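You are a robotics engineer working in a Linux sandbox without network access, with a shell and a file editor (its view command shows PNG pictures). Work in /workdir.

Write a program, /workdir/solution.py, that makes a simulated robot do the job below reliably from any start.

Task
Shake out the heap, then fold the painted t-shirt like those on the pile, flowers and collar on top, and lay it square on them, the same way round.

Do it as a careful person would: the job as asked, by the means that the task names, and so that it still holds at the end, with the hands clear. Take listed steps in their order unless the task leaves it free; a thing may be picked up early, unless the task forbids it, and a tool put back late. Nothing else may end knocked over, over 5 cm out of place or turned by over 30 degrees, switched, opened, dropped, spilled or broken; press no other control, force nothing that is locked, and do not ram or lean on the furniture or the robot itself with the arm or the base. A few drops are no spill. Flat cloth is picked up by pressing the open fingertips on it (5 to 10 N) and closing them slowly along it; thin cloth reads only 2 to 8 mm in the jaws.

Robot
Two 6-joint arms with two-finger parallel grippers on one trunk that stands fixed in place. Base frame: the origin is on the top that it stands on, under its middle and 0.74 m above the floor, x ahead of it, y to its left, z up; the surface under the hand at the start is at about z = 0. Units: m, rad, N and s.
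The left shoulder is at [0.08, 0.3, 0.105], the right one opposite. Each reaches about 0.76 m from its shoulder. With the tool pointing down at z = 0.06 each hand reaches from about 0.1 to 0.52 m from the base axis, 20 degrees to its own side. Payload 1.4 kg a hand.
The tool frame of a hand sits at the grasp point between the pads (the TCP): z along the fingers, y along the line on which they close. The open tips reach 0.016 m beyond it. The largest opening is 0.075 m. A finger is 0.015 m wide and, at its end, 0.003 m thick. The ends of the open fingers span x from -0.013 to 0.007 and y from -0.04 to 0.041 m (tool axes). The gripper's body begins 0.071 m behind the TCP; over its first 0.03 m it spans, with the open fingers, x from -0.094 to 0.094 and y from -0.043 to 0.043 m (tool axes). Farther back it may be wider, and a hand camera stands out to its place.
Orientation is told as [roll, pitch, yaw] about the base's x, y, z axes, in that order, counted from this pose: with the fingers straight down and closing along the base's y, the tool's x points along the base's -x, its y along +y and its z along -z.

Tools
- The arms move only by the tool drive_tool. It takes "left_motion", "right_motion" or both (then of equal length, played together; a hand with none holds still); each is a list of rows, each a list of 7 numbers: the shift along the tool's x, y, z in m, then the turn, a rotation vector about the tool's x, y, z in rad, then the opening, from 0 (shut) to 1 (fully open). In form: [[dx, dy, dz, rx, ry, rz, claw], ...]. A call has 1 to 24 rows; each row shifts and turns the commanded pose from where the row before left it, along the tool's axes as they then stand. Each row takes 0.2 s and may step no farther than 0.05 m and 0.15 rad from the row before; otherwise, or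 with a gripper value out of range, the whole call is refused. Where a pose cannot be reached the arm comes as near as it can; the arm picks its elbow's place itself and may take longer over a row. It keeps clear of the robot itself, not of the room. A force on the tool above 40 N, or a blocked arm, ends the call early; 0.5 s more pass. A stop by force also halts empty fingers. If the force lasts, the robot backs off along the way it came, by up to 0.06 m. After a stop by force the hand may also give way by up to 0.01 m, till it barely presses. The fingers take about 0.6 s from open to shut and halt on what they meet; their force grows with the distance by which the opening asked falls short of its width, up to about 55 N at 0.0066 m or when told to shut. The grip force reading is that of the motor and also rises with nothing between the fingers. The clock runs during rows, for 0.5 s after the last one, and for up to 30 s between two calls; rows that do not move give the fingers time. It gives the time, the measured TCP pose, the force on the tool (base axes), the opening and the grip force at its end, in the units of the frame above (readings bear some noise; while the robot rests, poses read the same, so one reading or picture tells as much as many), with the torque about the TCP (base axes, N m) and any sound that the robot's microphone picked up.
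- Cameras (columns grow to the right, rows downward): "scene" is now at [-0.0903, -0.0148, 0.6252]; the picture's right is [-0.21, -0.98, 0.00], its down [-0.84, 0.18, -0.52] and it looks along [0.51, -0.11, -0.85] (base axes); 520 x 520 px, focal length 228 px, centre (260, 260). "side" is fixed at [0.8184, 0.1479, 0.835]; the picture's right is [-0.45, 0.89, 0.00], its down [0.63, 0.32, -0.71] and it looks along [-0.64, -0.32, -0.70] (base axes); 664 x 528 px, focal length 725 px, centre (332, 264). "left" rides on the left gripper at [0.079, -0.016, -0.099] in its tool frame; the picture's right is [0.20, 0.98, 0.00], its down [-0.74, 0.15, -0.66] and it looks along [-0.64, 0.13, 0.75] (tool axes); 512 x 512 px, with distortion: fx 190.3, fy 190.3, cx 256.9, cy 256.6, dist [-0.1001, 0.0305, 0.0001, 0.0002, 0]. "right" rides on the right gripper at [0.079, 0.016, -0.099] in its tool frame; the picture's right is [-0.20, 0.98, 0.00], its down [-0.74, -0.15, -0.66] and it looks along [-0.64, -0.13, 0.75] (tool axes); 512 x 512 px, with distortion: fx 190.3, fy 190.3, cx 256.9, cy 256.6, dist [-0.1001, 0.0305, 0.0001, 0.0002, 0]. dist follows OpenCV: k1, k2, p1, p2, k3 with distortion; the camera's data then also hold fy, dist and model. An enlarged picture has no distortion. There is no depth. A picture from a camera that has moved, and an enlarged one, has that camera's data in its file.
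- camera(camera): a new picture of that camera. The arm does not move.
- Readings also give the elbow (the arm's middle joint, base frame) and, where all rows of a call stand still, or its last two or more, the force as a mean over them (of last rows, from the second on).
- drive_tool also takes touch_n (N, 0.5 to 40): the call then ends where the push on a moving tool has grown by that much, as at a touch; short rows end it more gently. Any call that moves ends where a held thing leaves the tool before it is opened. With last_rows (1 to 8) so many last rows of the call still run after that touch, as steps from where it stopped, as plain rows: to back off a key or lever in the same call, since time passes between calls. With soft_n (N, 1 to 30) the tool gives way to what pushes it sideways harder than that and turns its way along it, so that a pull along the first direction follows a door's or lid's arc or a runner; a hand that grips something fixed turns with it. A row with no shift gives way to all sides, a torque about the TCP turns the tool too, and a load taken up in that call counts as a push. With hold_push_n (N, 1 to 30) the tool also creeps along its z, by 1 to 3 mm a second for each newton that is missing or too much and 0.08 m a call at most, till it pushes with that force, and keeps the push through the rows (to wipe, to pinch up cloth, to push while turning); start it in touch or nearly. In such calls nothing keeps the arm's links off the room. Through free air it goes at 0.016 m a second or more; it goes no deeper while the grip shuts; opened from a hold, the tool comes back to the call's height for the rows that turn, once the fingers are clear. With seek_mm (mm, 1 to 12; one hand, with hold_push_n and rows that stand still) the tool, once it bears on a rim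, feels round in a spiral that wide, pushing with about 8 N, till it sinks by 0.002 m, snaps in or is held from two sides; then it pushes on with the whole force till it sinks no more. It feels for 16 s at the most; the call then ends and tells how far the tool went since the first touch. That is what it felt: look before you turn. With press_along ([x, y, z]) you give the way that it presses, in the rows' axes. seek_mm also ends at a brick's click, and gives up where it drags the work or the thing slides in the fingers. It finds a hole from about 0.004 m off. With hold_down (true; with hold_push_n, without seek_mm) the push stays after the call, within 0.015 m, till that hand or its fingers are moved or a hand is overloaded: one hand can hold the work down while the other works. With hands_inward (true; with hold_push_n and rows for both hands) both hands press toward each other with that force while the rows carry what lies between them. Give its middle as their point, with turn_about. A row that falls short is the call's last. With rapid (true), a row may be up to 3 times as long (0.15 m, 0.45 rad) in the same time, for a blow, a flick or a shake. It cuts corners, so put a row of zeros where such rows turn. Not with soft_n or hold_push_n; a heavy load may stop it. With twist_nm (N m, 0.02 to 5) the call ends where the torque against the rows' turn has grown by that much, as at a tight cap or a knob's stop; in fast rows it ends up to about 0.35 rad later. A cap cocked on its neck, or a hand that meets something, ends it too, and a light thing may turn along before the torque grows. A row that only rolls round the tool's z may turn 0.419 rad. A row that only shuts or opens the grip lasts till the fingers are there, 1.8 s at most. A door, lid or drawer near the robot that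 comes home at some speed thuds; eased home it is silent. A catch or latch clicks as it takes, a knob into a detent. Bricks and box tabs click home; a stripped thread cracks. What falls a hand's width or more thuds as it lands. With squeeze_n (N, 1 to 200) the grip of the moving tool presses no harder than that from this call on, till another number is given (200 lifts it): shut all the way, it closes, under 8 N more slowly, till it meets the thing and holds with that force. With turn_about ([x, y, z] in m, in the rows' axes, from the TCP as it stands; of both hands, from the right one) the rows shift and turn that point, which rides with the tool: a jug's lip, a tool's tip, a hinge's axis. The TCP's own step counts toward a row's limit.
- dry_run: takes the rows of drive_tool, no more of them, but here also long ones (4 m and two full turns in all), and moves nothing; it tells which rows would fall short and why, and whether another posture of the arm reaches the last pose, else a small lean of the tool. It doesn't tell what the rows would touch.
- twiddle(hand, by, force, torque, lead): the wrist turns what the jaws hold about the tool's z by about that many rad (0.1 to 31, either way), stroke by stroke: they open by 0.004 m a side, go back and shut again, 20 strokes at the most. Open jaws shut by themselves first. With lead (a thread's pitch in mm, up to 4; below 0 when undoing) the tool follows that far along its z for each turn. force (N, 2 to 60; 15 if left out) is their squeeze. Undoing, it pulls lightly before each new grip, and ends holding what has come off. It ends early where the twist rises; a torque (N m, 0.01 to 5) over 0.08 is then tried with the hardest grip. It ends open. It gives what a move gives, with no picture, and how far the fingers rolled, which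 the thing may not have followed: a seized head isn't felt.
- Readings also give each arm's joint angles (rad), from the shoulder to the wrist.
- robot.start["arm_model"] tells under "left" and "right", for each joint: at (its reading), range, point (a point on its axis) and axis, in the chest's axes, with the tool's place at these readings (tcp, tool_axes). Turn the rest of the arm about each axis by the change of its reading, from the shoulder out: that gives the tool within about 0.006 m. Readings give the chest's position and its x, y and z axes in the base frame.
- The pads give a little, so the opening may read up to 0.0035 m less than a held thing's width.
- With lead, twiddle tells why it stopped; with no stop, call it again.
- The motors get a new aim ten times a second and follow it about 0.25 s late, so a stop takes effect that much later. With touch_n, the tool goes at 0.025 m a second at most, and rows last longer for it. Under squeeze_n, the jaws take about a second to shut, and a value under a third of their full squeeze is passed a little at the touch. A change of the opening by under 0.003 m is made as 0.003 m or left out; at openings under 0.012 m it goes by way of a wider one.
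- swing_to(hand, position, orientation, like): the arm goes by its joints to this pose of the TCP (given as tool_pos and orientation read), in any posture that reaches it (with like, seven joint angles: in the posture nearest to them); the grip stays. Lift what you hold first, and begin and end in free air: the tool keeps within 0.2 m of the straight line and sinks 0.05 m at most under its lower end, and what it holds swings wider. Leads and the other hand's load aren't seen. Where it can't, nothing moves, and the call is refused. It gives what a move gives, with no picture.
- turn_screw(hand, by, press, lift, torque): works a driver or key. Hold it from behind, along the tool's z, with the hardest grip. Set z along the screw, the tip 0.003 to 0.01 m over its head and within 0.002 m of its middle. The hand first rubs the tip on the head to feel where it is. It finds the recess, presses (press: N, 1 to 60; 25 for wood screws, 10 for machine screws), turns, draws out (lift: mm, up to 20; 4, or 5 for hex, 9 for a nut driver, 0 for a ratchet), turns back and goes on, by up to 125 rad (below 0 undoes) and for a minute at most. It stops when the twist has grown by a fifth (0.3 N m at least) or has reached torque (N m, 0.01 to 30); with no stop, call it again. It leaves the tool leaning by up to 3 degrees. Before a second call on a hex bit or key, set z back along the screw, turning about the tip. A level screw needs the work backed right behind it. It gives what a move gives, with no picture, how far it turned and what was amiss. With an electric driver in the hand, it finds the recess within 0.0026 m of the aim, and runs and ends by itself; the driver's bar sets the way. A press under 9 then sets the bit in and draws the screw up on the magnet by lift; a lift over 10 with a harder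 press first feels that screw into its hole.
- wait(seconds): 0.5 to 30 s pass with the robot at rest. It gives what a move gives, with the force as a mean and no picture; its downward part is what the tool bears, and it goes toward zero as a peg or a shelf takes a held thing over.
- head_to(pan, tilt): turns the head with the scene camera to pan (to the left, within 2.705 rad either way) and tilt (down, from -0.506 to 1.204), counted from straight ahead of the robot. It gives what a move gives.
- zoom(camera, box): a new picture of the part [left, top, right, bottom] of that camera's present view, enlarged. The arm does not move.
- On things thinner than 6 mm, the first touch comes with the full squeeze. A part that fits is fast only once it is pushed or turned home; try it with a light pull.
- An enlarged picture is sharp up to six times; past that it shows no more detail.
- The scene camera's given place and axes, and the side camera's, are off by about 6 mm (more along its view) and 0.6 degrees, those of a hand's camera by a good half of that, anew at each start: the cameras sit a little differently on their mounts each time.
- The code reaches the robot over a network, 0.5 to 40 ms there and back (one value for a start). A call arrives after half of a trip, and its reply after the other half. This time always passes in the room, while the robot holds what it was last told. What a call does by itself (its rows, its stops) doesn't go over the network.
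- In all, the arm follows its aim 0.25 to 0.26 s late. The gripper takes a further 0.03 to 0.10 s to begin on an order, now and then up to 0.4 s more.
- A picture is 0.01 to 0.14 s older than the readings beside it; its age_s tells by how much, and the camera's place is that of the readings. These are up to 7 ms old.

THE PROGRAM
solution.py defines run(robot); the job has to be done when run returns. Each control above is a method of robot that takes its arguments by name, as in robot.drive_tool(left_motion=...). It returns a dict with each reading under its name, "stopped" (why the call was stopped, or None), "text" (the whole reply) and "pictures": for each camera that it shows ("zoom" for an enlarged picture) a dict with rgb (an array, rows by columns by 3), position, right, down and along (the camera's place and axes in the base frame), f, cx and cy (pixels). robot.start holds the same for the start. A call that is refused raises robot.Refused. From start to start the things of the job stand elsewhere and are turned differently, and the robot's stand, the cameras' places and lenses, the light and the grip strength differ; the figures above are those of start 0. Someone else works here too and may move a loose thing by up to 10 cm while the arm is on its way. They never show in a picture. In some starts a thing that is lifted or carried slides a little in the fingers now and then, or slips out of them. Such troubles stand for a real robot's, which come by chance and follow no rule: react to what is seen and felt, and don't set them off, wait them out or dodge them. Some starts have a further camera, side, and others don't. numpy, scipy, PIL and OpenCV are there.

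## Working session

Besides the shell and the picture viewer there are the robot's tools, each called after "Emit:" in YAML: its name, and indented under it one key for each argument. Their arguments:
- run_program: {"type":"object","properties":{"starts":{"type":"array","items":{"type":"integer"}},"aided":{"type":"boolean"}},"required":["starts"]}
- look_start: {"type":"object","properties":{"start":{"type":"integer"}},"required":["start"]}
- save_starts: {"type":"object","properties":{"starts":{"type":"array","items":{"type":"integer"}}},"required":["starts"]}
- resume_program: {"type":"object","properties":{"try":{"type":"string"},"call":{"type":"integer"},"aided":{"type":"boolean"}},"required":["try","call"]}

Start 0 reads:
clock: 0.0
left_tool_pos: [0.3969, 0.2971, 0.1167]
left_orientation: [0.0, 0.014, 0.001]
left_wrist_force: [0.5, 0.2, 0.5]
left_moment: [-0.01, 0.02, -0.01]
left_grip_width: 0.0749
left_gripper_force: 0.1
left_joint angles: [0.007, 0.44, 0.0, 1.321, 1.395, 1.571, 0.009]
left_elbow: [0.1921, 0.2989, 0.3441]
right_tool_pos: [0.3966, -0.2967, 0.1218]
right_orientation: [0.004, 0.026, -0.002]
right_wrist_force: [0.6, 1.0, 0.3]
right_moment: [0.0, 0.01, 0.0]
right_grip_width: 0.0749
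right_gripper_force: 0.1
right_joint angles: [0.007, 0.452, 0.0, 1.285, 1.429, 1.567, 0.007]
right_elbow: [0.1948, -0.2989, 0.342]
chest position: [-0.0001, -0.0001, 0.1049]
chest axes: [[1.0, 0.0, 0.0], [0.0, 1.0, 0.0], [0.0, 0.0, 1.0]]
head pan, tilt: [-0.209, 1.023]
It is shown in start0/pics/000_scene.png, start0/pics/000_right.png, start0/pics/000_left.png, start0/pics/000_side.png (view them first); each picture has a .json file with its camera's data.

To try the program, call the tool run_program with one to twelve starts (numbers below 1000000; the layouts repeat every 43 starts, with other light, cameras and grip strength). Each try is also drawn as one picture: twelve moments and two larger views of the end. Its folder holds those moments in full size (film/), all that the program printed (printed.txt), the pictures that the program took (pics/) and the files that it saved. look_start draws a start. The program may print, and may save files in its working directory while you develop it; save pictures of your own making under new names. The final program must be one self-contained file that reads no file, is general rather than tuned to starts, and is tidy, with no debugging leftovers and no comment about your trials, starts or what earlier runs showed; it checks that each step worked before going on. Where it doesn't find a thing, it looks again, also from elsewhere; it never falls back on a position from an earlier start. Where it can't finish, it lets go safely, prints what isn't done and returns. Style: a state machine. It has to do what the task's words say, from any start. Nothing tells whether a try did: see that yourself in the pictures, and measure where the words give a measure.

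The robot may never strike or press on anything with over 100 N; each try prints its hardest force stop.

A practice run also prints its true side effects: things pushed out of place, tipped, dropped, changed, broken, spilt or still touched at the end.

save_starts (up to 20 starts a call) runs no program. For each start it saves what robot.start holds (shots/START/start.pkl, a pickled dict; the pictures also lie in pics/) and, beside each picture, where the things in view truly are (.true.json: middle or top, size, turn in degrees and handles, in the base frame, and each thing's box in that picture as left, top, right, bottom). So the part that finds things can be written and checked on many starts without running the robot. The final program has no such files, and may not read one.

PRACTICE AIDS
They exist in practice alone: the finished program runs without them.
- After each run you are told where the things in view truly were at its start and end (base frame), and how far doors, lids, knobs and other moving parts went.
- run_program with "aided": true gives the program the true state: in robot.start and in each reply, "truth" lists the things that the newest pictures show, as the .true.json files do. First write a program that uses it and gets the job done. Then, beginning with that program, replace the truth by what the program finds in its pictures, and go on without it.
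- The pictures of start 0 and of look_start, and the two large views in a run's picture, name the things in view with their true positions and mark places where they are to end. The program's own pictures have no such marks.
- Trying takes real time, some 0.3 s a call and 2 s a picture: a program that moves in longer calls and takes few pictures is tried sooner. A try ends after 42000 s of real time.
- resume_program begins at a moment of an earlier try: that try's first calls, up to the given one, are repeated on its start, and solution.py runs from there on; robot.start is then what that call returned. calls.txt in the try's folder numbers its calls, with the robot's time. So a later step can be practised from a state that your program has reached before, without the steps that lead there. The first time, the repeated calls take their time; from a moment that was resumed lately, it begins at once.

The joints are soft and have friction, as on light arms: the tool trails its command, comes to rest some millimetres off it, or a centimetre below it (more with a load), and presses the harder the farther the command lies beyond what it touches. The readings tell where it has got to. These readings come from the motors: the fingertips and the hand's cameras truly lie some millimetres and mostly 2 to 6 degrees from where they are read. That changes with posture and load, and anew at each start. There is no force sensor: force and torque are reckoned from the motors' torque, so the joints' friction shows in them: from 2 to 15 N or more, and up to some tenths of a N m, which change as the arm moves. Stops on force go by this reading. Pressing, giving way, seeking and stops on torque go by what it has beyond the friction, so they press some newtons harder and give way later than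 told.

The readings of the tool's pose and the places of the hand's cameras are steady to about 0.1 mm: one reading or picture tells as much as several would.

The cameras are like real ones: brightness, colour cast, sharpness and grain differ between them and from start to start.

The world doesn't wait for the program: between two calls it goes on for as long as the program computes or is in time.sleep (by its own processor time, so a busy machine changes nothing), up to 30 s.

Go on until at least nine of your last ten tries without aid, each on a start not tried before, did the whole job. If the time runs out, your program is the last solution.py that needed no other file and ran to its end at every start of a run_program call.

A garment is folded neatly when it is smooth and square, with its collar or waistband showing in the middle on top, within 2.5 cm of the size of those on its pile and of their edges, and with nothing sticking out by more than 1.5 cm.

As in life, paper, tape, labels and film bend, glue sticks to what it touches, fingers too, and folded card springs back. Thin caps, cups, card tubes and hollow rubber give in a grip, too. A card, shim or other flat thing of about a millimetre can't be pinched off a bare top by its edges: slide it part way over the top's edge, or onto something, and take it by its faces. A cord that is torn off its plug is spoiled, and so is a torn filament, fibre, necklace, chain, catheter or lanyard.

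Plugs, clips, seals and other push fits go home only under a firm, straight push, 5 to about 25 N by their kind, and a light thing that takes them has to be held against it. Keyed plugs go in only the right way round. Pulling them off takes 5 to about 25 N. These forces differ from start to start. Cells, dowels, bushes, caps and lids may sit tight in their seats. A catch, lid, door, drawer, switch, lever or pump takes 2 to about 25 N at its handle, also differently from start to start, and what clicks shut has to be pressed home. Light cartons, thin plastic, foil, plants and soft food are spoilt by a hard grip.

```bash
cd /workdir && ls -laR . | head -50 && for f in start0/pics/*.json; do echo $f; cat $f; echo; done; nproc; free -g; python3 -V; pip list 2>/dev/null
```

```text
.:
total 16
drwxr-xr-x  4 agent agent 4096 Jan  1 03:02 .
drwxr-xr-x 22 root  root  4096 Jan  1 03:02 ..
drwxr-xr-x  2 agent agent 4096 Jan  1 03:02 pics
drwxr-xr-x  3 agent agent 4096 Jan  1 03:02 start0

./pics:
total 8
drwxr-xr-x 2 agent agent 4096 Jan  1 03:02 .
drwxr-xr-x 4 agent agent 4096 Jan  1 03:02 ..

./start0:
total 12
drwxr-xr-x 3 agent agent 4096 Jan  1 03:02 .
drwxr-xr-x 4 agent agent 4096 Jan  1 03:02 ..
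drwxr-xr-x 2 agent agent 4096 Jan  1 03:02 pics

./start0/pics:
total 1340
drwxr-xr-x 2 agent agent   4096 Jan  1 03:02 .
drwxr-xr-x 3 agent agent   4096 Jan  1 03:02 ..
-rw-r--r-- 1 agent agent    276 Jan  1  1970 000_left.json
-rw-r--r-- 1 agent agent 281065 Jan  1  1970 000_left.png
-rw-r--r-- 1 agent agent    278 Jan  1  1970 000_right.json
-rw-r--r-- 1 agent agent 270379 Jan  1  1970 000_right.png
-rw-r--r-- 1 agent agent    200 Jan  1  1970 000_scene.json
-rw-r--r-- 1 agent agent 338942 Jan  1  1970 000_scene.png
-rw-r--r-- 1 agent agent    195 Jan  1  1970 000_side.json
-rw-r--r-- 1 agent agent 446641 Jan  1  1970 000_side.png
start0/pics/000_left.json
{"position": [0.3197, 0.2812, 0.2167], "right": [-0.2032, 0.9791, 0.0031], "down": [0.7475, 0.1531, 0.6464], "along": [0.6325, 0.1336, -0.7629], "f": 190.3, "cx": 256.9, "cy": 256.6, "fy": 190.3, "dist": [-0.1001, 0.0305, 0.0001, 0.0002, 0], "model": "radial", "age_s": 0.087}
start0/pics/000_right.json
{"position": [0.3199, -0.2802, 0.2236], "right": [0.2044, 0.9789, -0.001], "down": [0.7549, -0.1569, 0.6367], "along": [0.6232, -0.1309, -0.7711], "f": 190.3, "cx": 256.9, "cy": 256.6, "fy": 190.3, "dist": [-0.1001, 0.0305, 0.0001, 0.0002, 0], "model": "radial", "age_s": 0.091}
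start0/pics/000_scene.json
{"position": [-0.0903, -0.0148, 0.6252], "right": [-0.2073, -0.9783, 0.0], "down": [-0.8352, 0.177, -0.5206], "along": [0.5093, -0.1079, -0.8538], "f": 227.7, "cx": 260.0, "cy": 260.0, "age_s": 0.089}
start0/pics/000_side.json
{"position": [0.8184, 0.1479, 0.835], "right": [-0.4489, 0.8936, 0.0], "down": [0.6287, 0.3158, -0.7107], "along": [-0.635, -0.319, -0.7035], "f": 725.3, "cx": 332.0, "cy": 264.0, "age_s": 0.093}
2
               total        used        free      shared  buff/cache   available
Mem:               3           0           3           0           0           3
Swap:              0           0           0
Python 3.13.15
```

View /workdir/start0/pics/000_scene.png

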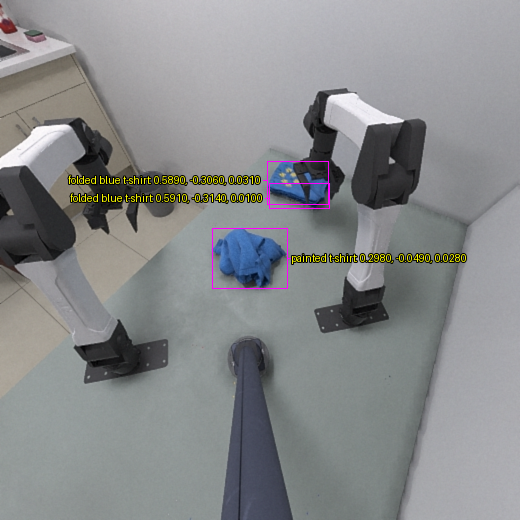

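View /workdir/start0/pics/000_side.png

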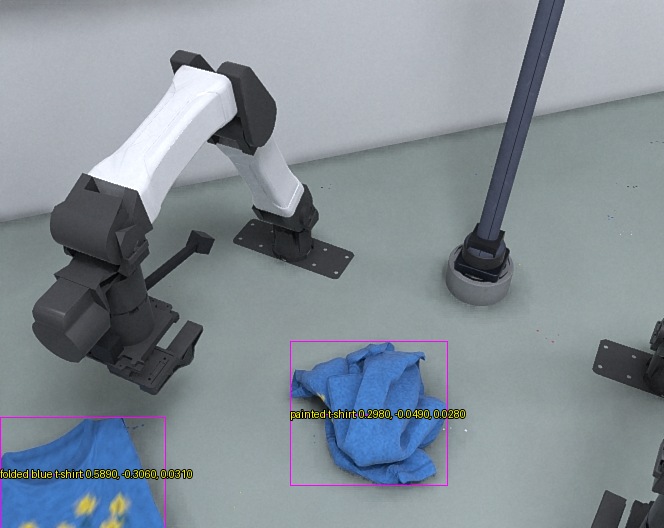

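View /workdir/start0/pics/000_left.png

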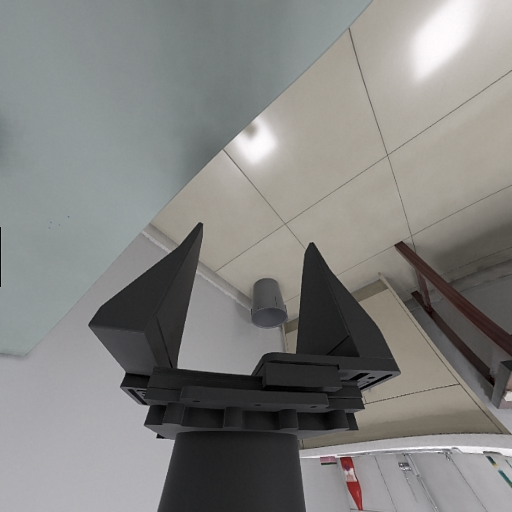

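View /workdir/start0/pics/000_right.png

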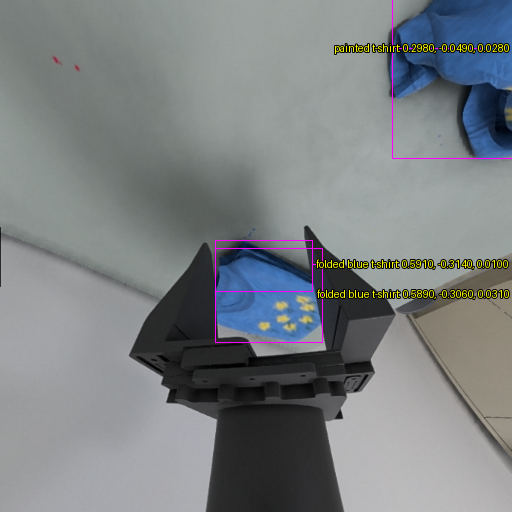

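Emit:
save_starts:
  starts: [0,1,2,3,4,5,6,7,8,9,10,11,12,13,14,15,16,17,18,19]

```text
shots/0: start.pkl, pics/000_scene.true.json, pics/000_right.true.json, pics/000_left.true.json, pics/000_side.true.json
shots/1: start.pkl, pics/000_scene.true.json, pics/000_right.true.json, pics/000_left.true.json, pics/000_side.true.json
shots/2: start.pkl, pics/000_scene.true.json, pics/000_right.true.json, pics/000_left.true.json, pics/000_side.true.json
shots/3: start.pkl, pics/000_scene.true.json, pics/000_right.true.json, pics/000_left.true.json, pics/000_side.true.json
shots/4: start.pkl, pics/000_scene.true.json, pics/000_right.true.json, pics/000_left.true.json, pics/000_side.true.json
shots/5: start.pkl, pics/000_scene.true.json, pics/000_right.true.json, pics/000_left.true.json, pics/000_side.true.json
shots/6: start.pkl, pics/000_scene.true.json, pics/000_right.true.json, pics/000_left.true.json, pics/000_side.true.json
shots/7: start.pkl, pics/000_scene.true.json, pics/000_right.true.json, pics/000_left.true.json, pics/000_side.true.json
shots/8: start.pkl, pics/000_scene.true.json, pics/000_right.true.json, pics/000_left.true.json, pics/000_side.true.json
shots/9: start.pkl, pics/000_scene.true.json, pics/000_right.true.json, pics/000_left.true.json, pics/000_side.true.json
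shots/10: start.pkl, pics/000_scene.true.json, pics/000_right.true.json, pics/000_left.true.json, pics/000_side.true.json
shots/11: start.pkl, pics/000_scene.true.json, pics/000_right.true.json, pics/000_left.true.json, pics/000_side.true.json
shots/12: start.pkl, pics/000_scene.true.json, pics/000_right.true.json, pics/000_left.true.json, pics/000_side.true.json
shots/13: start.pkl, pics/000_scene.true.json, pics/000_right.true.json, pics/000_left.true.json, pics/000_side.true.json
shots/14: start.pkl, pics/000_scene.true.json, pics/000_right.true.json, pics/000_left.true.json, pics/000_side.true.json
shots/15: start.pkl, pics/000_scene.true.json, pics/000_right.true.json, pics/000_left.true.json, pics/000_side.true.json
shots/16: start.pkl, pics/000_scene.true.json, pics/000_right.true.json, pics/000_left.true.json, pics/000_side.true.json
shots/17: start.pkl, pics/000_scene.true.json, pics/000_right.true.json, pics/000_left.true.json, pics/000_side.true.json
shots/18: start.pkl, pics/000_scene.true.json, pics/000_right.true.json, pics/000_left.true.json, pics/000_side.true.json
shots/19: start.pkl, pics/000_scene.true.json, pics/000_right.true.json, pics/000_left.true.json, pics/000_side.true.json
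```

Emit:
look_start:
  start: 1

```text
clock: 0.0
left_tool_pos: [0.3932, 0.2975, 0.1114]
left_orientation: [0.002, 0.028, 0.001]
left_wrist_force: [0.3, 0.0, 0.6]
left_moment: [-0.01, 0.0, 0.0]
left_grip_width: 0.0751
left_gripper_force: 0.0
left_joint angles: [0.007, 0.436, 0.0, 1.351, 1.382, 1.573, 0.009]
left_elbow: [0.1921, 0.2991, 0.3439]
right_tool_pos: [0.398, -0.2969, 0.1278]
right_orientation: [0.003, 0.0, 0.0]
right_wrist_force: [0.2, -1.0, -0.9]
right_moment: [0.0, 0.04, 0.04]
right_grip_width: 0.0751
right_gripper_force: 0.1
right_joint angles: [0.007, 0.435, 0.0, 1.283, 1.424, 1.567, 0.007]
right_elbow: [0.191, -0.2989, 0.345]
chest position: [0.0, -0.0001, 0.105]
chest axes: [[1.0, 0.0, 0.0], [0.0, 1.0, 0.0], [0.0, 0.0, 1.0]]
head pan, tilt: [0.052, 1.011]
pictures: runs/002_start1/pics/000_scene.png, runs/002_start1/pics/000_right.png, runs/002_start1/pics/000_left.png, runs/002_start1/pics/000_side.png
```

```bash
cd /workdir && ls shots/0 shots/0/pics; cat shots/0/pics/*.true.json; python3 -c "
import pickle, numpy as np, cv2, scipy
print(cv2.__version__, scipy.__version__, np.__version__)
d=pickle.load(open('shots/0/start.pkl','rb'))
for k,v in d.items():
    if k=='pictures':
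        for c,p in v.items(): print(c,{a:(b.shape if a=='rgb' else b) for a,b in p.items()})
    else: print(k,repr(v))
"; which gcc g++ cc clang; python3 -c "import numba"; python3 -c "import torch"; python3 -c "import matplotlib"; python3 -c "import sklearn"; python3 -c "import mujoco"
```

```text
shots/0:
pics
start.pkl

shots/0/pics:
000_left.json
000_left.png
000_left.true.json
000_right.json
000_right.png
000_right.true.json
000_scene.json
000_scene.png
000_scene.true.json
000_side.json
000_side.png
000_side.true.json
{"time_s": 0.0, "things": [{"name": "painted t-shirt", "centre": [0.298, -0.049, 0.028], "corners": [[0.395, -0.026, 0.038], [0.348, 0.06, 0.013], [0.187, -0.064, 0.011], [0.284, -0.174, 0.007]], "top_z": 0.073, "own_corners": [[0.298, 0.017, 0.002], [0.222, -0.035, 0.002], [0.205, -0.071, 0.001], [0.365, 0.016, 0.001]], "lies_open": 0.2, "neck": [0.305, -0.15, 0.002]}, {"name": "folded blue t-shirt", "centre": [0.589, -0.306, 0.031], "size": [0.189, 0.229, 0.021], "yaw": 146.0, "tilt": 0, "foot_top_z": [0.021, 0.042]}, {"name": "folded blue t-shirt", "centre": [0.591, -0.314, 0.01], "size": [0.189, 0.229, 0.021], "yaw": 143.0, "tilt": 0, "foot_top_z": [0.0, 0.021]}]}{"time_s": 0.0, "things": [{"name": "painted t-shirt", "centre": [0.298, -0.049, 0.028], "corners": [[0.395, -0.026, 0.038], [0.348, 0.06, 0.013], [0.187, -0.064, 0.011], [0.284, -0.174, 0.007]], "top_z": 0.073, "own_corners": [[0.298, 0.017, 0.002], [0.222, -0.035, 0.002], [0.205, -0.071, 0.001], [0.365, 0.016, 0.001]], "lies_open": 0.2, "neck": [0.305, -0.15, 0.002], "box": [392, -56, 570, 158]}, {"name": "folded blue t-shirt", "centre": [0.589, -0.306, 0.031], "size": [0.189, 0.229, 0.021], "yaw": 146.0, "tilt": 0, "foot_top_z": [0.021, 0.042], "box": [215, 248, 322, 342]}, {"name": "folded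 blue t-shirt", "centre": [0.591, -0.314, 0.01], "size": [0.189, 0.229, 0.021], "yaw": 143.0, "tilt": 0, "foot_top_z": [0.0, 0.021], "box": [215, 240, 312, 291]}]}{"time_s": 0.0, "things": [{"name": "painted t-shirt", "centre": [0.298, -0.049, 0.028], "corners": [[0.395, -0.026, 0.038], [0.348, 0.06, 0.013], [0.187, -0.064, 0.011], [0.284, -0.174, 0.007]], "top_z": 0.073, "own_corners": [[0.298, 0.017, 0.002], [0.222, -0.035, 0.002], [0.205, -0.071, 0.001], [0.365, 0.016, 0.001]], "lies_open": 0.2, "neck": [0.305, -0.15, 0.002], "box": [212, 228, 287, 288]}, {"name": "folded blue t-shirt", "centre": [0.589, -0.306, 0.031], "size": [0.189, 0.229, 0.021], "yaw": 146.0, "tilt": 0, "foot_top_z": [0.021, 0.042], "box": [267, 161, 328, 204]}, {"name": "folded blue t-shirt", "centre": [0.591, -0.314, 0.01], "size": [0.189, 0.229, 0.021], "yaw": 143.0, "tilt": 0, "foot_top_z": [0.0, 0.021], "box": [269, 183, 329, 208]}]}{"time_s": 0.0, "things": [{"name": "painted t-shirt", "centre": [0.298, -0.049, 0.028], "corners": [[0.395, -0.026, 0.038], [0.348, 0.06, 0.013], [0.187, -0.064, 0.011], [0.284, -0.174, 0.007]], "top_z": 0.073, "own_corners": [[0.298, 0.017, 0.002], [0.222, -0.035, 0.002], [0.205, -0.071, 0.001], [0.365, 0.016, 0.001]], "lies_open": 0.2, "neck": [0.305, -0.15, 0.002], "box": [290, 341, 447, 485]}, {"name": "folded blue t-shirt", "centre": [0.589, -0.306, 0.031], "size": [0.189, 0.229, 0.021], "yaw": 146.0, "tilt": 0, "foot_top_z": [0.021, 0.042], "box": [0, 417, 165, 528]}, {"name": "folded blue t-shirt", "centre": [0.591, -0.314, 0.01], "size": [0.189, 0.229, 0.021], "yaw": 143.0, "tilt": 0, "foot_top_z": [0.0, 0.021]}]}4.12.0 1.16.1 2.3.5
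stopped None
text 'clock: 0.0\nleft_tool_pos: [0.3969, 0.2971, 0.1167]\nleft_orientation: [0.0, 0.014, 0.001]\nleft_wrist_force: [0.5, 0.2, 0.5]\nleft_moment: [-0.01, 0.02, -0.01]\nleft_grip_width: 0.0749\nleft_gripper_force: 0.1\nleft_joint angles: [0.007, 0.44, 0.0, 1.321, 1.395, 1.571, 0.009]\nleft_elbow: [0.1921, 0.2989, 0.3441]\nright_tool_pos: [0.3966, -0.2967, 0.1218]\nright_orientation: [0.004, 0.026, -0.002]\nright_wrist_force: [0.6, 1.0, 0.3]\nright_moment: [0.0, 0.01, 0.0]\nright_grip_width: 0.0749\nright_gripper_force: 0.1\nright_joint angles: [0.007, 0.452, 0.0, 1.285, 1.429, 1.567, 0.007]\nright_elbow: [0.1948, -0.2989, 0.342]\nchest position: [-0.0001, -0.0001, 0.1049]\nchest axes: [[1.0, 0.0, 0.0], [0.0, 1.0, 0.0], [0.0, 0.0, 1.0]]\nhead pan, tilt: [-0.209, 1.023]'
clock 0.0
left_tool_pos [0.3969, 0.2971, 0.1167]
left_orientation [0.0, 0.014, 0.001]
left_wrist_force [0.5, 0.2, 0.5]
left_moment [-0.01, 0.02, -0.01]
left_grip_width 0.0749
left_gripper_force 0.1
left_joint angles [0.007, 0.44, 0.0, 1.321, 1.395, 1.571, 0.009]
left_elbow [0.1921, 0.2989, 0.3441]
right_tool_pos [0.3966, -0.2967, 0.1218]
right_orientation [0.004, 0.026, -0.002]
right_wrist_force [0.6, 1.0, 0.3]
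right_moment [0.0, 0.01, 0.0]
right_grip_width 0.0749
right_gripper_force 0.1
right_joint angles [0.007, 0.452, 0.0, 1.285, 1.429, 1.567, 0.007]
right_elbow [0.1948, -0.2989, 0.342]
chest position [-0.0001, -0.0001, 0.1049]
chest axes [[1.0, 0.0, 0.0], [0.0, 1.0, 0.0], [0.0, 0.0, 1.0]]
head pan, tilt [-0.209, 1.023]
scene {'position': array([-0.0903, -0.0148,  0.6252]), 'right': array([-0.2073, -0.9783,  0.    ]), 'down': array([-0.8352,  0.177 , -0.5206]), 'along': array([ 0.5093, -0.1079, -0.8538]), 'f': 227.7, 'cx': 260.0, 'cy': 260.0, 'age_s': 0.089, 'rgb': (520, 520, 3)}
right {'position': array([ 0.3199, -0.2802,  0.2236]), 'right': array([ 0.2044,  0.9789, -0.001 ]), 'down': array([ 0.7549, -0.1569,  0.6367]), 'along': array([ 0.6232, -0.1309, -0.7711]), 'f': 190.3, 'cx': 256.9, 'cy': 256.6, 'fy': 190.3, 'dist': array([-1.001e-01,  3.050e-02,  1.000e-04,  2.000e-04,  0.000e+00]), 'model': 'radial', 'age_s': 0.091, 'rgb': (512, 512, 3)}
left {'position': array([0.3197, 0.2812, 0.2167]), 'right': array([-0.2032,  0.9791,  0.0031]), 'down': array([0.7475, 0.1531, 0.6464]), 'along': array([ 0.6325,  0.1336, -0.7629]), 'f': 190.3, 'cx': 256.9, 'cy': 256.6, 'fy': 190.3, 'dist': array([-1.001e-01,  3.050e-02,  1.000e-04,  2.000e-04,  0.000e+00]), 'model': 'radial', 'age_s': 0.087, 'rgb': (512, 512, 3)}
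side {'position': array([0.8184, 0.1479, 0.835 ]), 'right': array([-0.4489,  0.8936,  0.    ]), 'down': array([ 0.6287,  0.3158, -0.7107]), 'along': array([-0.635 , -0.319 , -0.7035]), 'f': 725.3, 'cx': 332.0, 'cy': 264.0, 'age_s': 0.093, 'rgb': (528, 664, 3)}
arm_model {'left': {'at': [0.00698, 0.43947, 0.0, 1.32191, 1.39417, 1.56992, 0.00785], 'range': [[-2.58309, 3.01942], [-1.53589, 2.05949], [0.0, 0.0], [0.03491, 3.05433], [-1.53589, 1.53589], [0.03491, 3.10669], [-2.05949, 2.05949]], 'point': [[0.06, 0.3, -0.0409], [0.08, 0.2998, 0.0], [0.08, 0.2998, 0.0], [0.1923, 0.299, 0.239], [0.4442, 0.2973, 0.2515], [0.4827, 0.297, 0.1769], [0.4427, 0.2973, 0.1422]], 'axis': [[0.0, 0.0, -1.0], [0.007, 1.0, 0.0], [0.0, 0.0, 0.0], [0.007, 1.0, 0.0], [0.007, 1.0, 0.0], [0.9999, -0.007, -0.0138], [0.0138, 0.0008, 0.9999]], 'slides': [False, False, False, False, False, False, False], 'tcp': [0.3969, 0.2971, 0.0118], 'tool_axes': [[-0.9999, -0.0009, 0.0138], [-0.0009, 1.0, -0.0008], [-0.0138, -0.0008, -0.9999]]}, 'right': {'at': [0.00628, 0.45256, 0.0, 1.28526, 1.42995, 1.56713, 0.00716], 'range': [[-2.58309, 3.01942], [-1.53589, 2.05949], [0.0, 0.0], [0.03491, 3.05433], [-1.53589, 1.53589], [0.03491, 3.10669], [-2.05949, 2.05949]], 'point': [[0.06, -0.3, -0.0409], [0.08, -0.2998, 0.0], [0.08, -0.2998, 0.0], [0.1954, -0.2991, 0.2375], [0.447, -0.2975, 0.2559], [0.4845, -0.2973, 0.1809], [0.4441, -0.2974, 0.1467]], 'axis': [[0.0, 0.0, 1.0], [-0.0064, 1.0, 0.0], [0.0, 0.0, 0.0], [-0.0064, 1.0, 0.0], [-0.0064, 1.0, 0.0], [-0.9996, -0.0064, 0.026], [-0.026, 0.0035, -0.9997]], 'slides': [False, False, False, False, False, False, False], 'tcp': [0.3967, -0.2969, 0.0169], 'tool_axes': [[-0.9997, 0.0009, 0.026], [0.001, 1.0, 0.0035], [-0.026, 0.0035, -0.9997]]}}which: no gcc in (/usr/local/sbin:/usr/local/bin:/usr/sbin:/usr/bin:/sbin:/bin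)
which: no g++ in (/usr/local/sbin:/usr/local/bin:/usr/sbin:/usr/bin:/sbin:/bin)
which: no cc in (/usr/local/sbin:/usr/local/bin:/usr/sbin:/usr/bin:/sbin:/bin)
which: no clang in (/usr/local/sbin:/usr/local/bin:/usr/sbin:/usr/bin:/sbin:/bin)
Traceback (most recent call last):
  File "<string>", line 1, in <module>
    import numba
ModuleNotFoundError: No module named 'numba'
Traceback (most recent call last):
  File "<string>", line 1, in <module>
    import torch
ModuleNotFoundError: No module named 'torch'
Traceback (most recent call last):
  File "<string>", line 1, in <module>
    import matplotlib
ModuleNotFoundError: No module named 'matplotlib'
Traceback (most recent call last):
  File "<string>", line 1, in <module>
    import sklearn
ModuleNotFoundError: No module named 'sklearn'
```

Emit:
save_starts:
  starts: [20,21,22,23,24,25,26,27,28,29,30,31,32]

```text
shots/20: start.pkl, pics/000_scene.true.json, pics/000_right.true.json, pics/000_left.true.json, pics/000_side.true.json
shots/21: start.pkl, pics/000_scene.true.json, pics/000_right.true.json, pics/000_left.true.json, pics/000_side.true.json
shots/22: start.pkl, pics/000_scene.true.json, pics/000_right.true.json, pics/000_left.true.json, pics/000_side.true.json
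shots/23: start.pkl, pics/000_scene.true.json, pics/000_right.true.json, pics/000_left.true.json, pics/000_side.true.json
shots/24: start.pkl, pics/000_scene.true.json, pics/000_right.true.json, pics/000_left.true.json, pics/000_side.true.json
shots/25: start.pkl, pics/000_scene.true.json, pics/000_right.true.json, pics/000_left.true.json, pics/000_side.true.json
shots/26: start.pkl, pics/000_scene.true.json, pics/000_right.true.json, pics/000_left.true.json, pics/000_side.true.json
shots/27: start.pkl, pics/000_scene.true.json, pics/000_right.true.json, pics/000_left.true.json, pics/000_side.true.json
shots/28: start.pkl, pics/000_scene.true.json, pics/000_right.true.json, pics/000_left.true.json, pics/000_side.true.json
shots/29: start.pkl, pics/000_scene.true.json, pics/000_right.true.json, pics/000_left.true.json, pics/000_side.true.json
shots/30: start.pkl, pics/000_scene.true.json, pics/000_right.true.json, pics/000_left.true.json, pics/000_side.true.json
shots/31: start.pkl, pics/000_scene.true.json, pics/000_right.true.json, pics/000_left.true.json, pics/000_side.true.json
shots/32: start.pkl, pics/000_scene.true.json, pics/000_right.true.json, pics/000_left.true.json, pics/000_side.true.json
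```

```bash
cd /workdir && mkdir -p dev && cat > dev/sheet.py <<'EOF'
import pickle, numpy as np, cv2, json, glob
ims=[]
for s in range(33):
    d=pickle.load(open(f'shots/{s}/start.pkl','rb'))
    th={}
    for f in glob.glob(f'shots/{s}/pics/*.true.json'):
        for t in json.load(open(f))['things']:
            th[(t['name'],tuple(t['centre']))]=t
    p=d['pictures']['scene']
    print(s, list(d['pictures']), np.round(p['position'],3), p['f'], p['rgb'].shape, d['head pan, tilt'], d['left_tool_pos'], d['right_tool_pos'])
    for k,t in th.items():
        print('    ',t['name'],t['centre'],t.get('size'),t.get('yaw'),t.get('lies_open'), t.get('top_z'))
    im=p['rgb'][...,::-1].copy()
    im=cv2.resize(im,(400,400),interpolation=cv2.INTER_AREA)
    cv2.putText(im,str(s),(5,25),0,0.8,(0,0,255),2)
    ims.append(im)
while len(ims)%12: ims.append(ims[0]*0)
for k in range(len(ims)//12):
    cv2.imwrite(f'dev/sheet{k}.png',np.vstack([np.hstack(ims[k*12+r*4:k*12+r*4+4]) for r in range(3)]))
EOF
python3 dev/sheet.py
```

```text
0 ['scene', 'right', 'left', 'side'] [-0.09  -0.015  0.625] 227.7 (520, 520, 3) [-0.209, 1.023] [0.3969, 0.2971, 0.1167] [0.3966, -0.2967, 0.1218]
     painted t-shirt [0.298, -0.049, 0.028] None None 0.2 0.073
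     folded blue t-shirt [0.589, -0.306, 0.031] [0.189, 0.229, 0.021] 146.0 None None
     folded blue t-shirt [0.591, -0.314, 0.01] [0.189, 0.229, 0.021] 143.0 None None
1 ['scene', 'right', 'left', 'side'] [-0.088  0.004  0.626] 221.2 (520, 520, 3) [0.052, 1.011] [0.3932, 0.2975, 0.1114] [0.398, -0.2969, 0.1278]
     painted t-shirt [0.253, -0.017, 0.028] None None 0.2 0.073
     folded blue t-shirt [0.513, -0.234, 0.031] [0.189, 0.229, 0.021] 154.0 None None
     folded blue t-shirt [0.516, -0.242, 0.01] [0.189, 0.229, 0.021] 151.0 None None
2 ['scene', 'right', 'left', 'side'] [-0.091  0.01   0.624] 195.2 (520, 520, 3) [0.138, 1.047] [0.3979, 0.2968, 0.1154] [0.3974, -0.2968, 0.1297]
     painted t-shirt [0.194, 0.111, 0.028] None None 0.2 0.073
     folded blue t-shirt [0.542, 0.139, 0.031] [0.189, 0.229, 0.021] 162.0 None None
     folded blue t-shirt [0.546, 0.131, 0.01] [0.189, 0.229, 0.021] 159.0 None None
     pink painted ornament [0.412, -0.405, 0.56] [0.068, 0.068, 0.18] -110.0 None None
3 ['scene', 'right', 'left', 'side'] [-0.088  0.009  0.626] 257.2 (520, 520, 3) [0.124, 1.005] [0.3971, 0.2964, 0.1255] [0.3962, -0.2975, 0.1293]
     painted t-shirt [0.213, 0.117, 0.028] None None 0.2 0.073
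     folded blue t-shirt [0.558, 0.186, 0.031] [0.189, 0.229, 0.021] 147.0 None None
     folded blue t-shirt [0.56, 0.178, 0.01] [0.189, 0.229, 0.021] 145.0 None None
4 ['scene', 'right', 'left', 'side'] [-0.096  0.036  0.627] 243.5 (520, 520, 3) [0.518, 0.995] [0.398, 0.2968, 0.1073] [0.3971, -0.2973, 0.1293]
     painted t-shirt [0.218, 0.122, 0.027] None None 0.24 0.077
     folded blue t-shirt [0.537, 0.2, 0.031] [0.189, 0.229, 0.021] -168.0 None None
     folded blue t-shirt [0.544, 0.196, 0.01] [0.189, 0.229, 0.021] -170.0 None None
5 ['scene', 'right', 'left', 'side'] [-0.09   0.018  0.627] 203.3 (520, 520, 3) [0.251, 1.002] [0.3955, 0.2971, 0.1238] [0.3963, -0.2975, 0.1285]
     painted t-shirt [0.209, 0.102, 0.027] None None 0.24 0.077
     folded blue t-shirt [0.59, 0.162, 0.031] [0.189, 0.229, 0.021] -172.0 None None
     folded blue t-shirt [0.597, 0.157, 0.01] [0.189, 0.229, 0.021] -174.0 None None
6 ['scene', 'right', 'left', 'side'] [-0.093  0.013  0.622] 212.4 (520, 520, 3) [0.194, 1.065] [0.3974, 0.2968, 0.1258] [0.397, -0.2973, 0.1295]
     painted t-shirt [0.213, 0.12, 0.028] None None 0.2 0.073
     folded blue t-shirt [0.52, 0.153, 0.031] [0.189, 0.229, 0.021] -153.0 None None
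     folded blue t-shirt [0.528, 0.151, 0.01] [0.189, 0.229, 0.021] -156.0 None None
     pink painted ornament [0.412, -0.405, 0.56] [0.068, 0.068, 0.18] -110.0 None None
7 ['scene', 'right', 'left', 'side'] [-0.086 -0.008  0.629] 236.2 (520, 520, 3) [-0.11, 0.974] [0.3979, 0.2968, 0.1087] [0.3983, -0.2966, 0.1214]
     painted t-shirt [0.254, -0.009, 0.027] None None 0.24 0.077
     folded blue t-shirt [0.487, -0.223, 0.031] [0.189, 0.229, 0.021] 110.0 None None
     folded blue t-shirt [0.484, -0.231, 0.01] [0.189, 0.229, 0.021] 108.0 None None
8 ['scene', 'right', 'left', 'side'] [-0.096  0.015  0.62 ] 230.2 (520, 520, 3) [0.223, 1.098] [0.3963, 0.2966, 0.1252] [0.397, -0.2976, 0.1291]
     painted t-shirt [0.215, 0.107, 0.027] None None 0.24 0.077
     folded blue t-shirt [0.56, 0.184, 0.031] [0.189, 0.229, 0.021] -155.0 None None
     folded blue t-shirt [0.568, 0.182, 0.01] [0.189, 0.229, 0.021] -158.0 None None
9 ['scene', 'right', 'left', 'side'] [-0.106  0.033  0.618] 260.5 (520, 520, 3) [0.553, 1.129] [0.3967, 0.2963, 0.1256] [0.397, -0.2986, 0.1298]
     painted t-shirt [0.186, 0.112, 0.027] None None 0.24 0.077
     folded blue t-shirt [0.496, 0.227, 0.031] [0.189, 0.229, 0.021] 166.0 None None
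     folded blue t-shirt [0.5, 0.221, 0.01] [0.189, 0.229, 0.021] 164.0 None None
10 ['scene', 'right', 'left', 'side'] [-0.111  0.032  0.614] 219.5 (520, 520, 3) [0.574, 1.199] [0.3968, 0.2963, 0.1255] [0.3972, -0.2971, 0.1288]
     painted t-shirt [0.201, 0.135, 0.027] None None 0.24 0.077
     folded blue t-shirt [0.519, 0.132, 0.031] [0.189, 0.229, 0.021] -150.0 None None
     folded blue t-shirt [0.527, 0.13, 0.01] [0.189, 0.229, 0.021] -153.0 None None
11 ['scene', 'right', 'left', 'side'] [-0.107  0.024  0.614] 262.2 (520, 520, 3) [0.426, 1.201] [0.3976, 0.2964, 0.1114] [0.3888, -0.22, 0.1207]
     painted t-shirt [0.187, 0.146, 0.027] None None 0.24 0.077
     folded blue t-shirt [0.38, 0.403, 0.031] [0.189, 0.229, 0.021] -131.0 None None
     folded blue t-shirt [0.388, 0.404, 0.01] [0.189, 0.229, 0.021] -134.0 None None
12 ['scene', 'right', 'left', 'side'] [-0.104  0.024  0.616] 204.0 (520, 520, 3) [0.412, 1.166] [0.3962, 0.2965, 0.1275] [0.3977, -0.2968, 0.1313]
     painted t-shirt [0.212, 0.122, 0.028] None None 0.2 0.073
     folded blue t-shirt [0.568, 0.194, 0.031] [0.189, 0.229, 0.021] -147.0 None None
     folded blue t-shirt [0.577, 0.192, 0.01] [0.189, 0.229, 0.021] -149.0 None None
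13 ['scene', 'right', 'left', 'side'] [-0.109  0.028  0.614] 212.1 (520, 520, 3) [0.496, 1.201] [0.3976, 0.2963, 0.117] [0.3882, -0.2209, 0.1269]
     painted t-shirt [0.14, 0.08, 0.028] None None 0.2 0.073
     folded blue t-shirt [0.378, 0.366, 0.031] [0.189, 0.229, 0.021] -151.0 None None
     folded blue t-shirt [0.386, 0.364, 0.01] [0.189, 0.229, 0.021] -153.0 None None
14 ['scene', 'right', 'left', 'side'] [-0.086  0.02   0.631] 231.9 (520, 520, 3) [0.264, 0.941] [0.3965, 0.297, 0.1293] [0.3929, -0.2976, 0.1292]
     painted t-shirt [0.213, 0.116, 0.028] None None 0.2 0.073
     folded blue t-shirt [0.561, 0.135, 0.031] [0.189, 0.229, 0.021] -172.0 None None
     folded blue t-shirt [0.568, 0.13, 0.01] [0.189, 0.229, 0.021] -174.0 None None
15 ['scene', 'right', 'left', 'side'] [-0.101 -0.013  0.615] 254.2 (520, 520, 3) [-0.222, 1.175] [0.3966, 0.2969, 0.1165] [0.3965, -0.2967, 0.1218]
     painted t-shirt [0.253, -0.031, 0.028] None None 0.2 0.073
     folded blue t-shirt [0.512, -0.183, 0.031] [0.189, 0.229, 0.021] 121.0 None None
     folded blue t-shirt [0.51, -0.191, 0.01] [0.189, 0.229, 0.021] 118.0 None None
16 ['scene', 'right', 'left', 'side'] [-0.091  0.003  0.623] 233.3 (520, 520, 3) [0.037, 1.051] [0.3966, 0.297, 0.1173] [0.3964, -0.2963, 0.1229]
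     painted t-shirt [0.273, -0.037, 0.027] None None 0.24 0.077
     folded blue t-shirt [0.535, -0.264, 0.031] [0.189, 0.229, 0.021] 153.0 None None
     folded blue t-shirt [0.538, -0.272, 0.01] [0.189, 0.229, 0.021] 150.0 None None
17 ['scene', 'right', 'left', 'side'] [-0.095  0.005  0.619] 205.9 (520, 520, 3) [0.077, 1.114] [0.397, 0.2968, 0.117] [0.3975, -0.2966, 0.1219]
     painted t-shirt [0.187, -0.034, 0.028] None None 0.2 0.073
     folded blue t-shirt [0.49, -0.306, 0.031] [0.189, 0.229, 0.021] 134.0 None None
     folded blue t-shirt [0.49, -0.314, 0.01] [0.189, 0.229, 0.021] 131.0 None None
18 ['scene', 'right', 'left', 'side'] [-0.094  0.005  0.62 ] 218.0 (520, 520, 3) [0.072, 1.093] [0.396, 0.2965, 0.1166] [0.3962, -0.2966, 0.1218]
     painted t-shirt [0.246, -0.032, 0.027] None None 0.24 0.077
     folded blue t-shirt [0.604, -0.247, 0.031] [0.189, 0.229, 0.021] 135.0 None None
     folded blue t-shirt [0.605, -0.255, 0.01] [0.189, 0.229, 0.021] 133.0 None None
19 ['scene', 'right', 'left', 'side'] [-0.09  -0.022  0.627] 237.5 (520, 520, 3) [-0.307, 0.993] [0.3971, 0.2968, 0.1166] [0.3966, -0.2965, 0.122]
     painted t-shirt [0.286, -0.058, 0.028] None None 0.2 0.073
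     folded blue t-shirt [0.511, -0.262, 0.031] [0.189, 0.229, 0.021] 145.0 None None
     folded blue t-shirt [0.513, -0.27, 0.01] [0.189, 0.229, 0.021] 142.0 None None
20 ['scene', 'right', 'left', 'side'] [-0.102 -0.015  0.615] 224.5 (520, 520, 3) [-0.253, 1.182] [0.3968, 0.2966, 0.122] [0.3961, -0.2967, 0.1225]
     painted t-shirt [0.203, -0.036, 0.027] None None 0.25 0.077
     folded blue t-shirt [0.506, -0.16, 0.031] [0.189, 0.229, 0.021] 131.0 None None
     folded blue t-shirt [0.506, -0.168, 0.01] [0.189, 0.229, 0.021] 129.0 None None
21 ['scene', 'right', 'left', 'side'] [-0.104  0.02   0.615] 245.4 (520, 520, 3) [0.333, 1.178] [0.3968, 0.2969, 0.13] [0.3966, -0.2971, 0.1308]
     painted t-shirt [0.194, 0.111, 0.028] None None 0.2 0.073
     folded blue t-shirt [0.613, 0.212, 0.031] [0.189, 0.229, 0.021] -176.0 None None
     folded blue t-shirt [0.619, 0.207, 0.01] [0.189, 0.229, 0.021] -178.0 None None
22 ['scene', 'right', 'left', 'side'] [-0.096  0.016  0.62 ] 245.1 (520, 520, 3) [0.248, 1.093] [0.3958, 0.2969, 0.1243] [0.3967, -0.2972, 0.1292]
     painted t-shirt [0.191, 0.105, 0.027] None None 0.24 0.077
     folded blue t-shirt [0.578, 0.167, 0.031] [0.189, 0.229, 0.021] 159.0 None None
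     folded blue t-shirt [0.581, 0.16, 0.01] [0.189, 0.229, 0.021] 156.0 None None
23 ['scene', 'right', 'left', 'side'] [-0.098  0.003  0.617] 266.9 (520, 520, 3) [0.051, 1.152] [0.3982, 0.2965, 0.1114] [0.3968, -0.2967, 0.1219]
     painted t-shirt [0.247, -0.033, 0.027] None None 0.24 0.077
     folded blue t-shirt [0.534, -0.173, 0.031] [0.189, 0.229, 0.021] 129.0 None None
     folded blue t-shirt [0.533, -0.181, 0.01] [0.189, 0.229, 0.021] 127.0 None None
24 ['scene', 'right', 'left', 'side'] [-0.097  0.034  0.625] 220.0 (520, 520, 3) [0.487, 1.019] [0.3961, 0.2966, 0.1244] [0.3975, -0.2967, 0.1293]
     painted t-shirt [0.208, 0.102, 0.027] None None 0.24 0.077
     folded blue t-shirt [0.544, 0.156, 0.031] [0.189, 0.229, 0.021] -167.0 None None
     folded blue t-shirt [0.551, 0.152, 0.01] [0.189, 0.229, 0.021] -170.0 None None
25 ['scene', 'right', 'left', 'side'] [-0.084  0.005  0.631] 200.2 (520, 520, 3) [0.068, 0.941] [0.3927, 0.2968, 0.1272] [0.3975, -0.2966, 0.1309]
     painted t-shirt [0.195, 0.109, 0.028] None None 0.2 0.073
     folded blue t-shirt [0.564, 0.126, 0.031] [0.189, 0.229, 0.021] -161.0 None None
     folded blue t-shirt [0.572, 0.123, 0.01] [0.189, 0.229, 0.021] -163.0 None None
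     pink painted ornament [0.412, -0.405, 0.56] [0.068, 0.068, 0.18] -110.0 None None
26 ['scene', 'right', 'left', 'side'] [-0.1    0.033  0.622] 256.3 (520, 520, 3) [0.499, 1.061] [0.3944, 0.2967, 0.1255] [0.3959, -0.2989, 0.1297]
     painted t-shirt [0.185, 0.116, 0.027] None None 0.24 0.077
     folded blue t-shirt [0.549, 0.212, 0.031] [0.189, 0.229, 0.021] 178.0 None None
     folded blue t-shirt [0.555, 0.206, 0.01] [0.189, 0.229, 0.021] 176.0 None None
     pink painted ornament [0.412, -0.405, 0.56] [0.068, 0.068, 0.18] -110.0 None None
27 ['scene', 'right', 'left', 'side'] [-0.087  0.012  0.628] 238.5 (520, 520, 3) [0.159, 0.988] [0.3974, 0.2963, 0.108] [0.3962, -0.2981, 0.1295]
     painted t-shirt [0.192, 0.104, 0.027] None None 0.24 0.077
     folded blue t-shirt [0.559, 0.175, 0.031] [0.189, 0.229, 0.021] -165.0 None None
     folded blue t-shirt [0.566, 0.171, 0.01] [0.189, 0.229, 0.021] -167.0 None None
28 ['scene', 'right', 'left', 'side'] [-0.089  0.028  0.631] 200.0 (520, 520, 3) [0.379, 0.946] [0.3968, 0.2963, 0.1263] [0.3971, -0.2966, 0.1298]
     painted t-shirt [0.209, 0.109, 0.028] None None 0.2 0.073
     folded blue t-shirt [0.52, 0.212, 0.031] [0.189, 0.229, 0.021] -173.0 None None
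     folded blue t-shirt [0.526, 0.207, 0.01] [0.189, 0.229, 0.021] -175.0 None None
     pink painted ornament [0.412, -0.405, 0.56] [0.068, 0.068, 0.18] -110.0 None None
29 ['scene', 'right', 'left', 'side'] [-0.099  0.019  0.618] 214.4 (520, 520, 3) [0.304, 1.126] [0.3984, 0.2968, 0.1151] [0.3969, -0.299, 0.1299]
     painted t-shirt [0.213, 0.117, 0.028] None None 0.2 0.073
     folded blue t-shirt [0.548, 0.177, 0.031] [0.189, 0.229, 0.021] 161.0 None None
     folded blue t-shirt [0.552, 0.169, 0.01] [0.189, 0.229, 0.021] 158.0 None None
30 ['scene', 'right', 'left', 'side'] [-0.099  0.015  0.617] 223.1 (520, 520, 3) [0.248, 1.143] [0.3975, 0.2966, 0.1268] [0.3975, -0.297, 0.1314]
     painted t-shirt [0.218, 0.124, 0.027] None None 0.24 0.077
     folded blue t-shirt [0.509, 0.221, 0.031] [0.189, 0.229, 0.021] -160.0 None None
     folded blue t-shirt [0.517, 0.218, 0.01] [0.189, 0.229, 0.021] -163.0 None None
31 ['scene', 'right', 'left', 'side'] [-0.096  0.037  0.628] 239.7 (520, 520, 3) [0.522, 0.986] [0.3985, 0.2966, 0.1016] [0.3944, -0.2978, 0.1314]
     painted t-shirt [0.217, 0.126, 0.027] None None 0.24 0.077
     folded blue t-shirt [0.524, 0.187, 0.031] [0.189, 0.229, 0.021] 147.0 None None
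     folded blue t-shirt [0.526, 0.179, 0.01] [0.189, 0.229, 0.021] 144.0 None None
32 ['scene', 'right', 'left', 'side'] [-0.09  -0.011  0.624] 256.1 (520, 520, 3) [-0.161, 1.033] [0.3967, 0.2968, 0.1172] [0.3973, -0.2966, 0.122]
     painted t-shirt [0.255, -0.032, 0.028] None None 0.2 0.073
     folded blue t-shirt [0.612, -0.22, 0.031] [0.189, 0.229, 0.021] 126.0 None None
     folded blue t-shirt [0.611, -0.229, 0.01] [0.189, 0.229, 0.021] 123.0 None None
```

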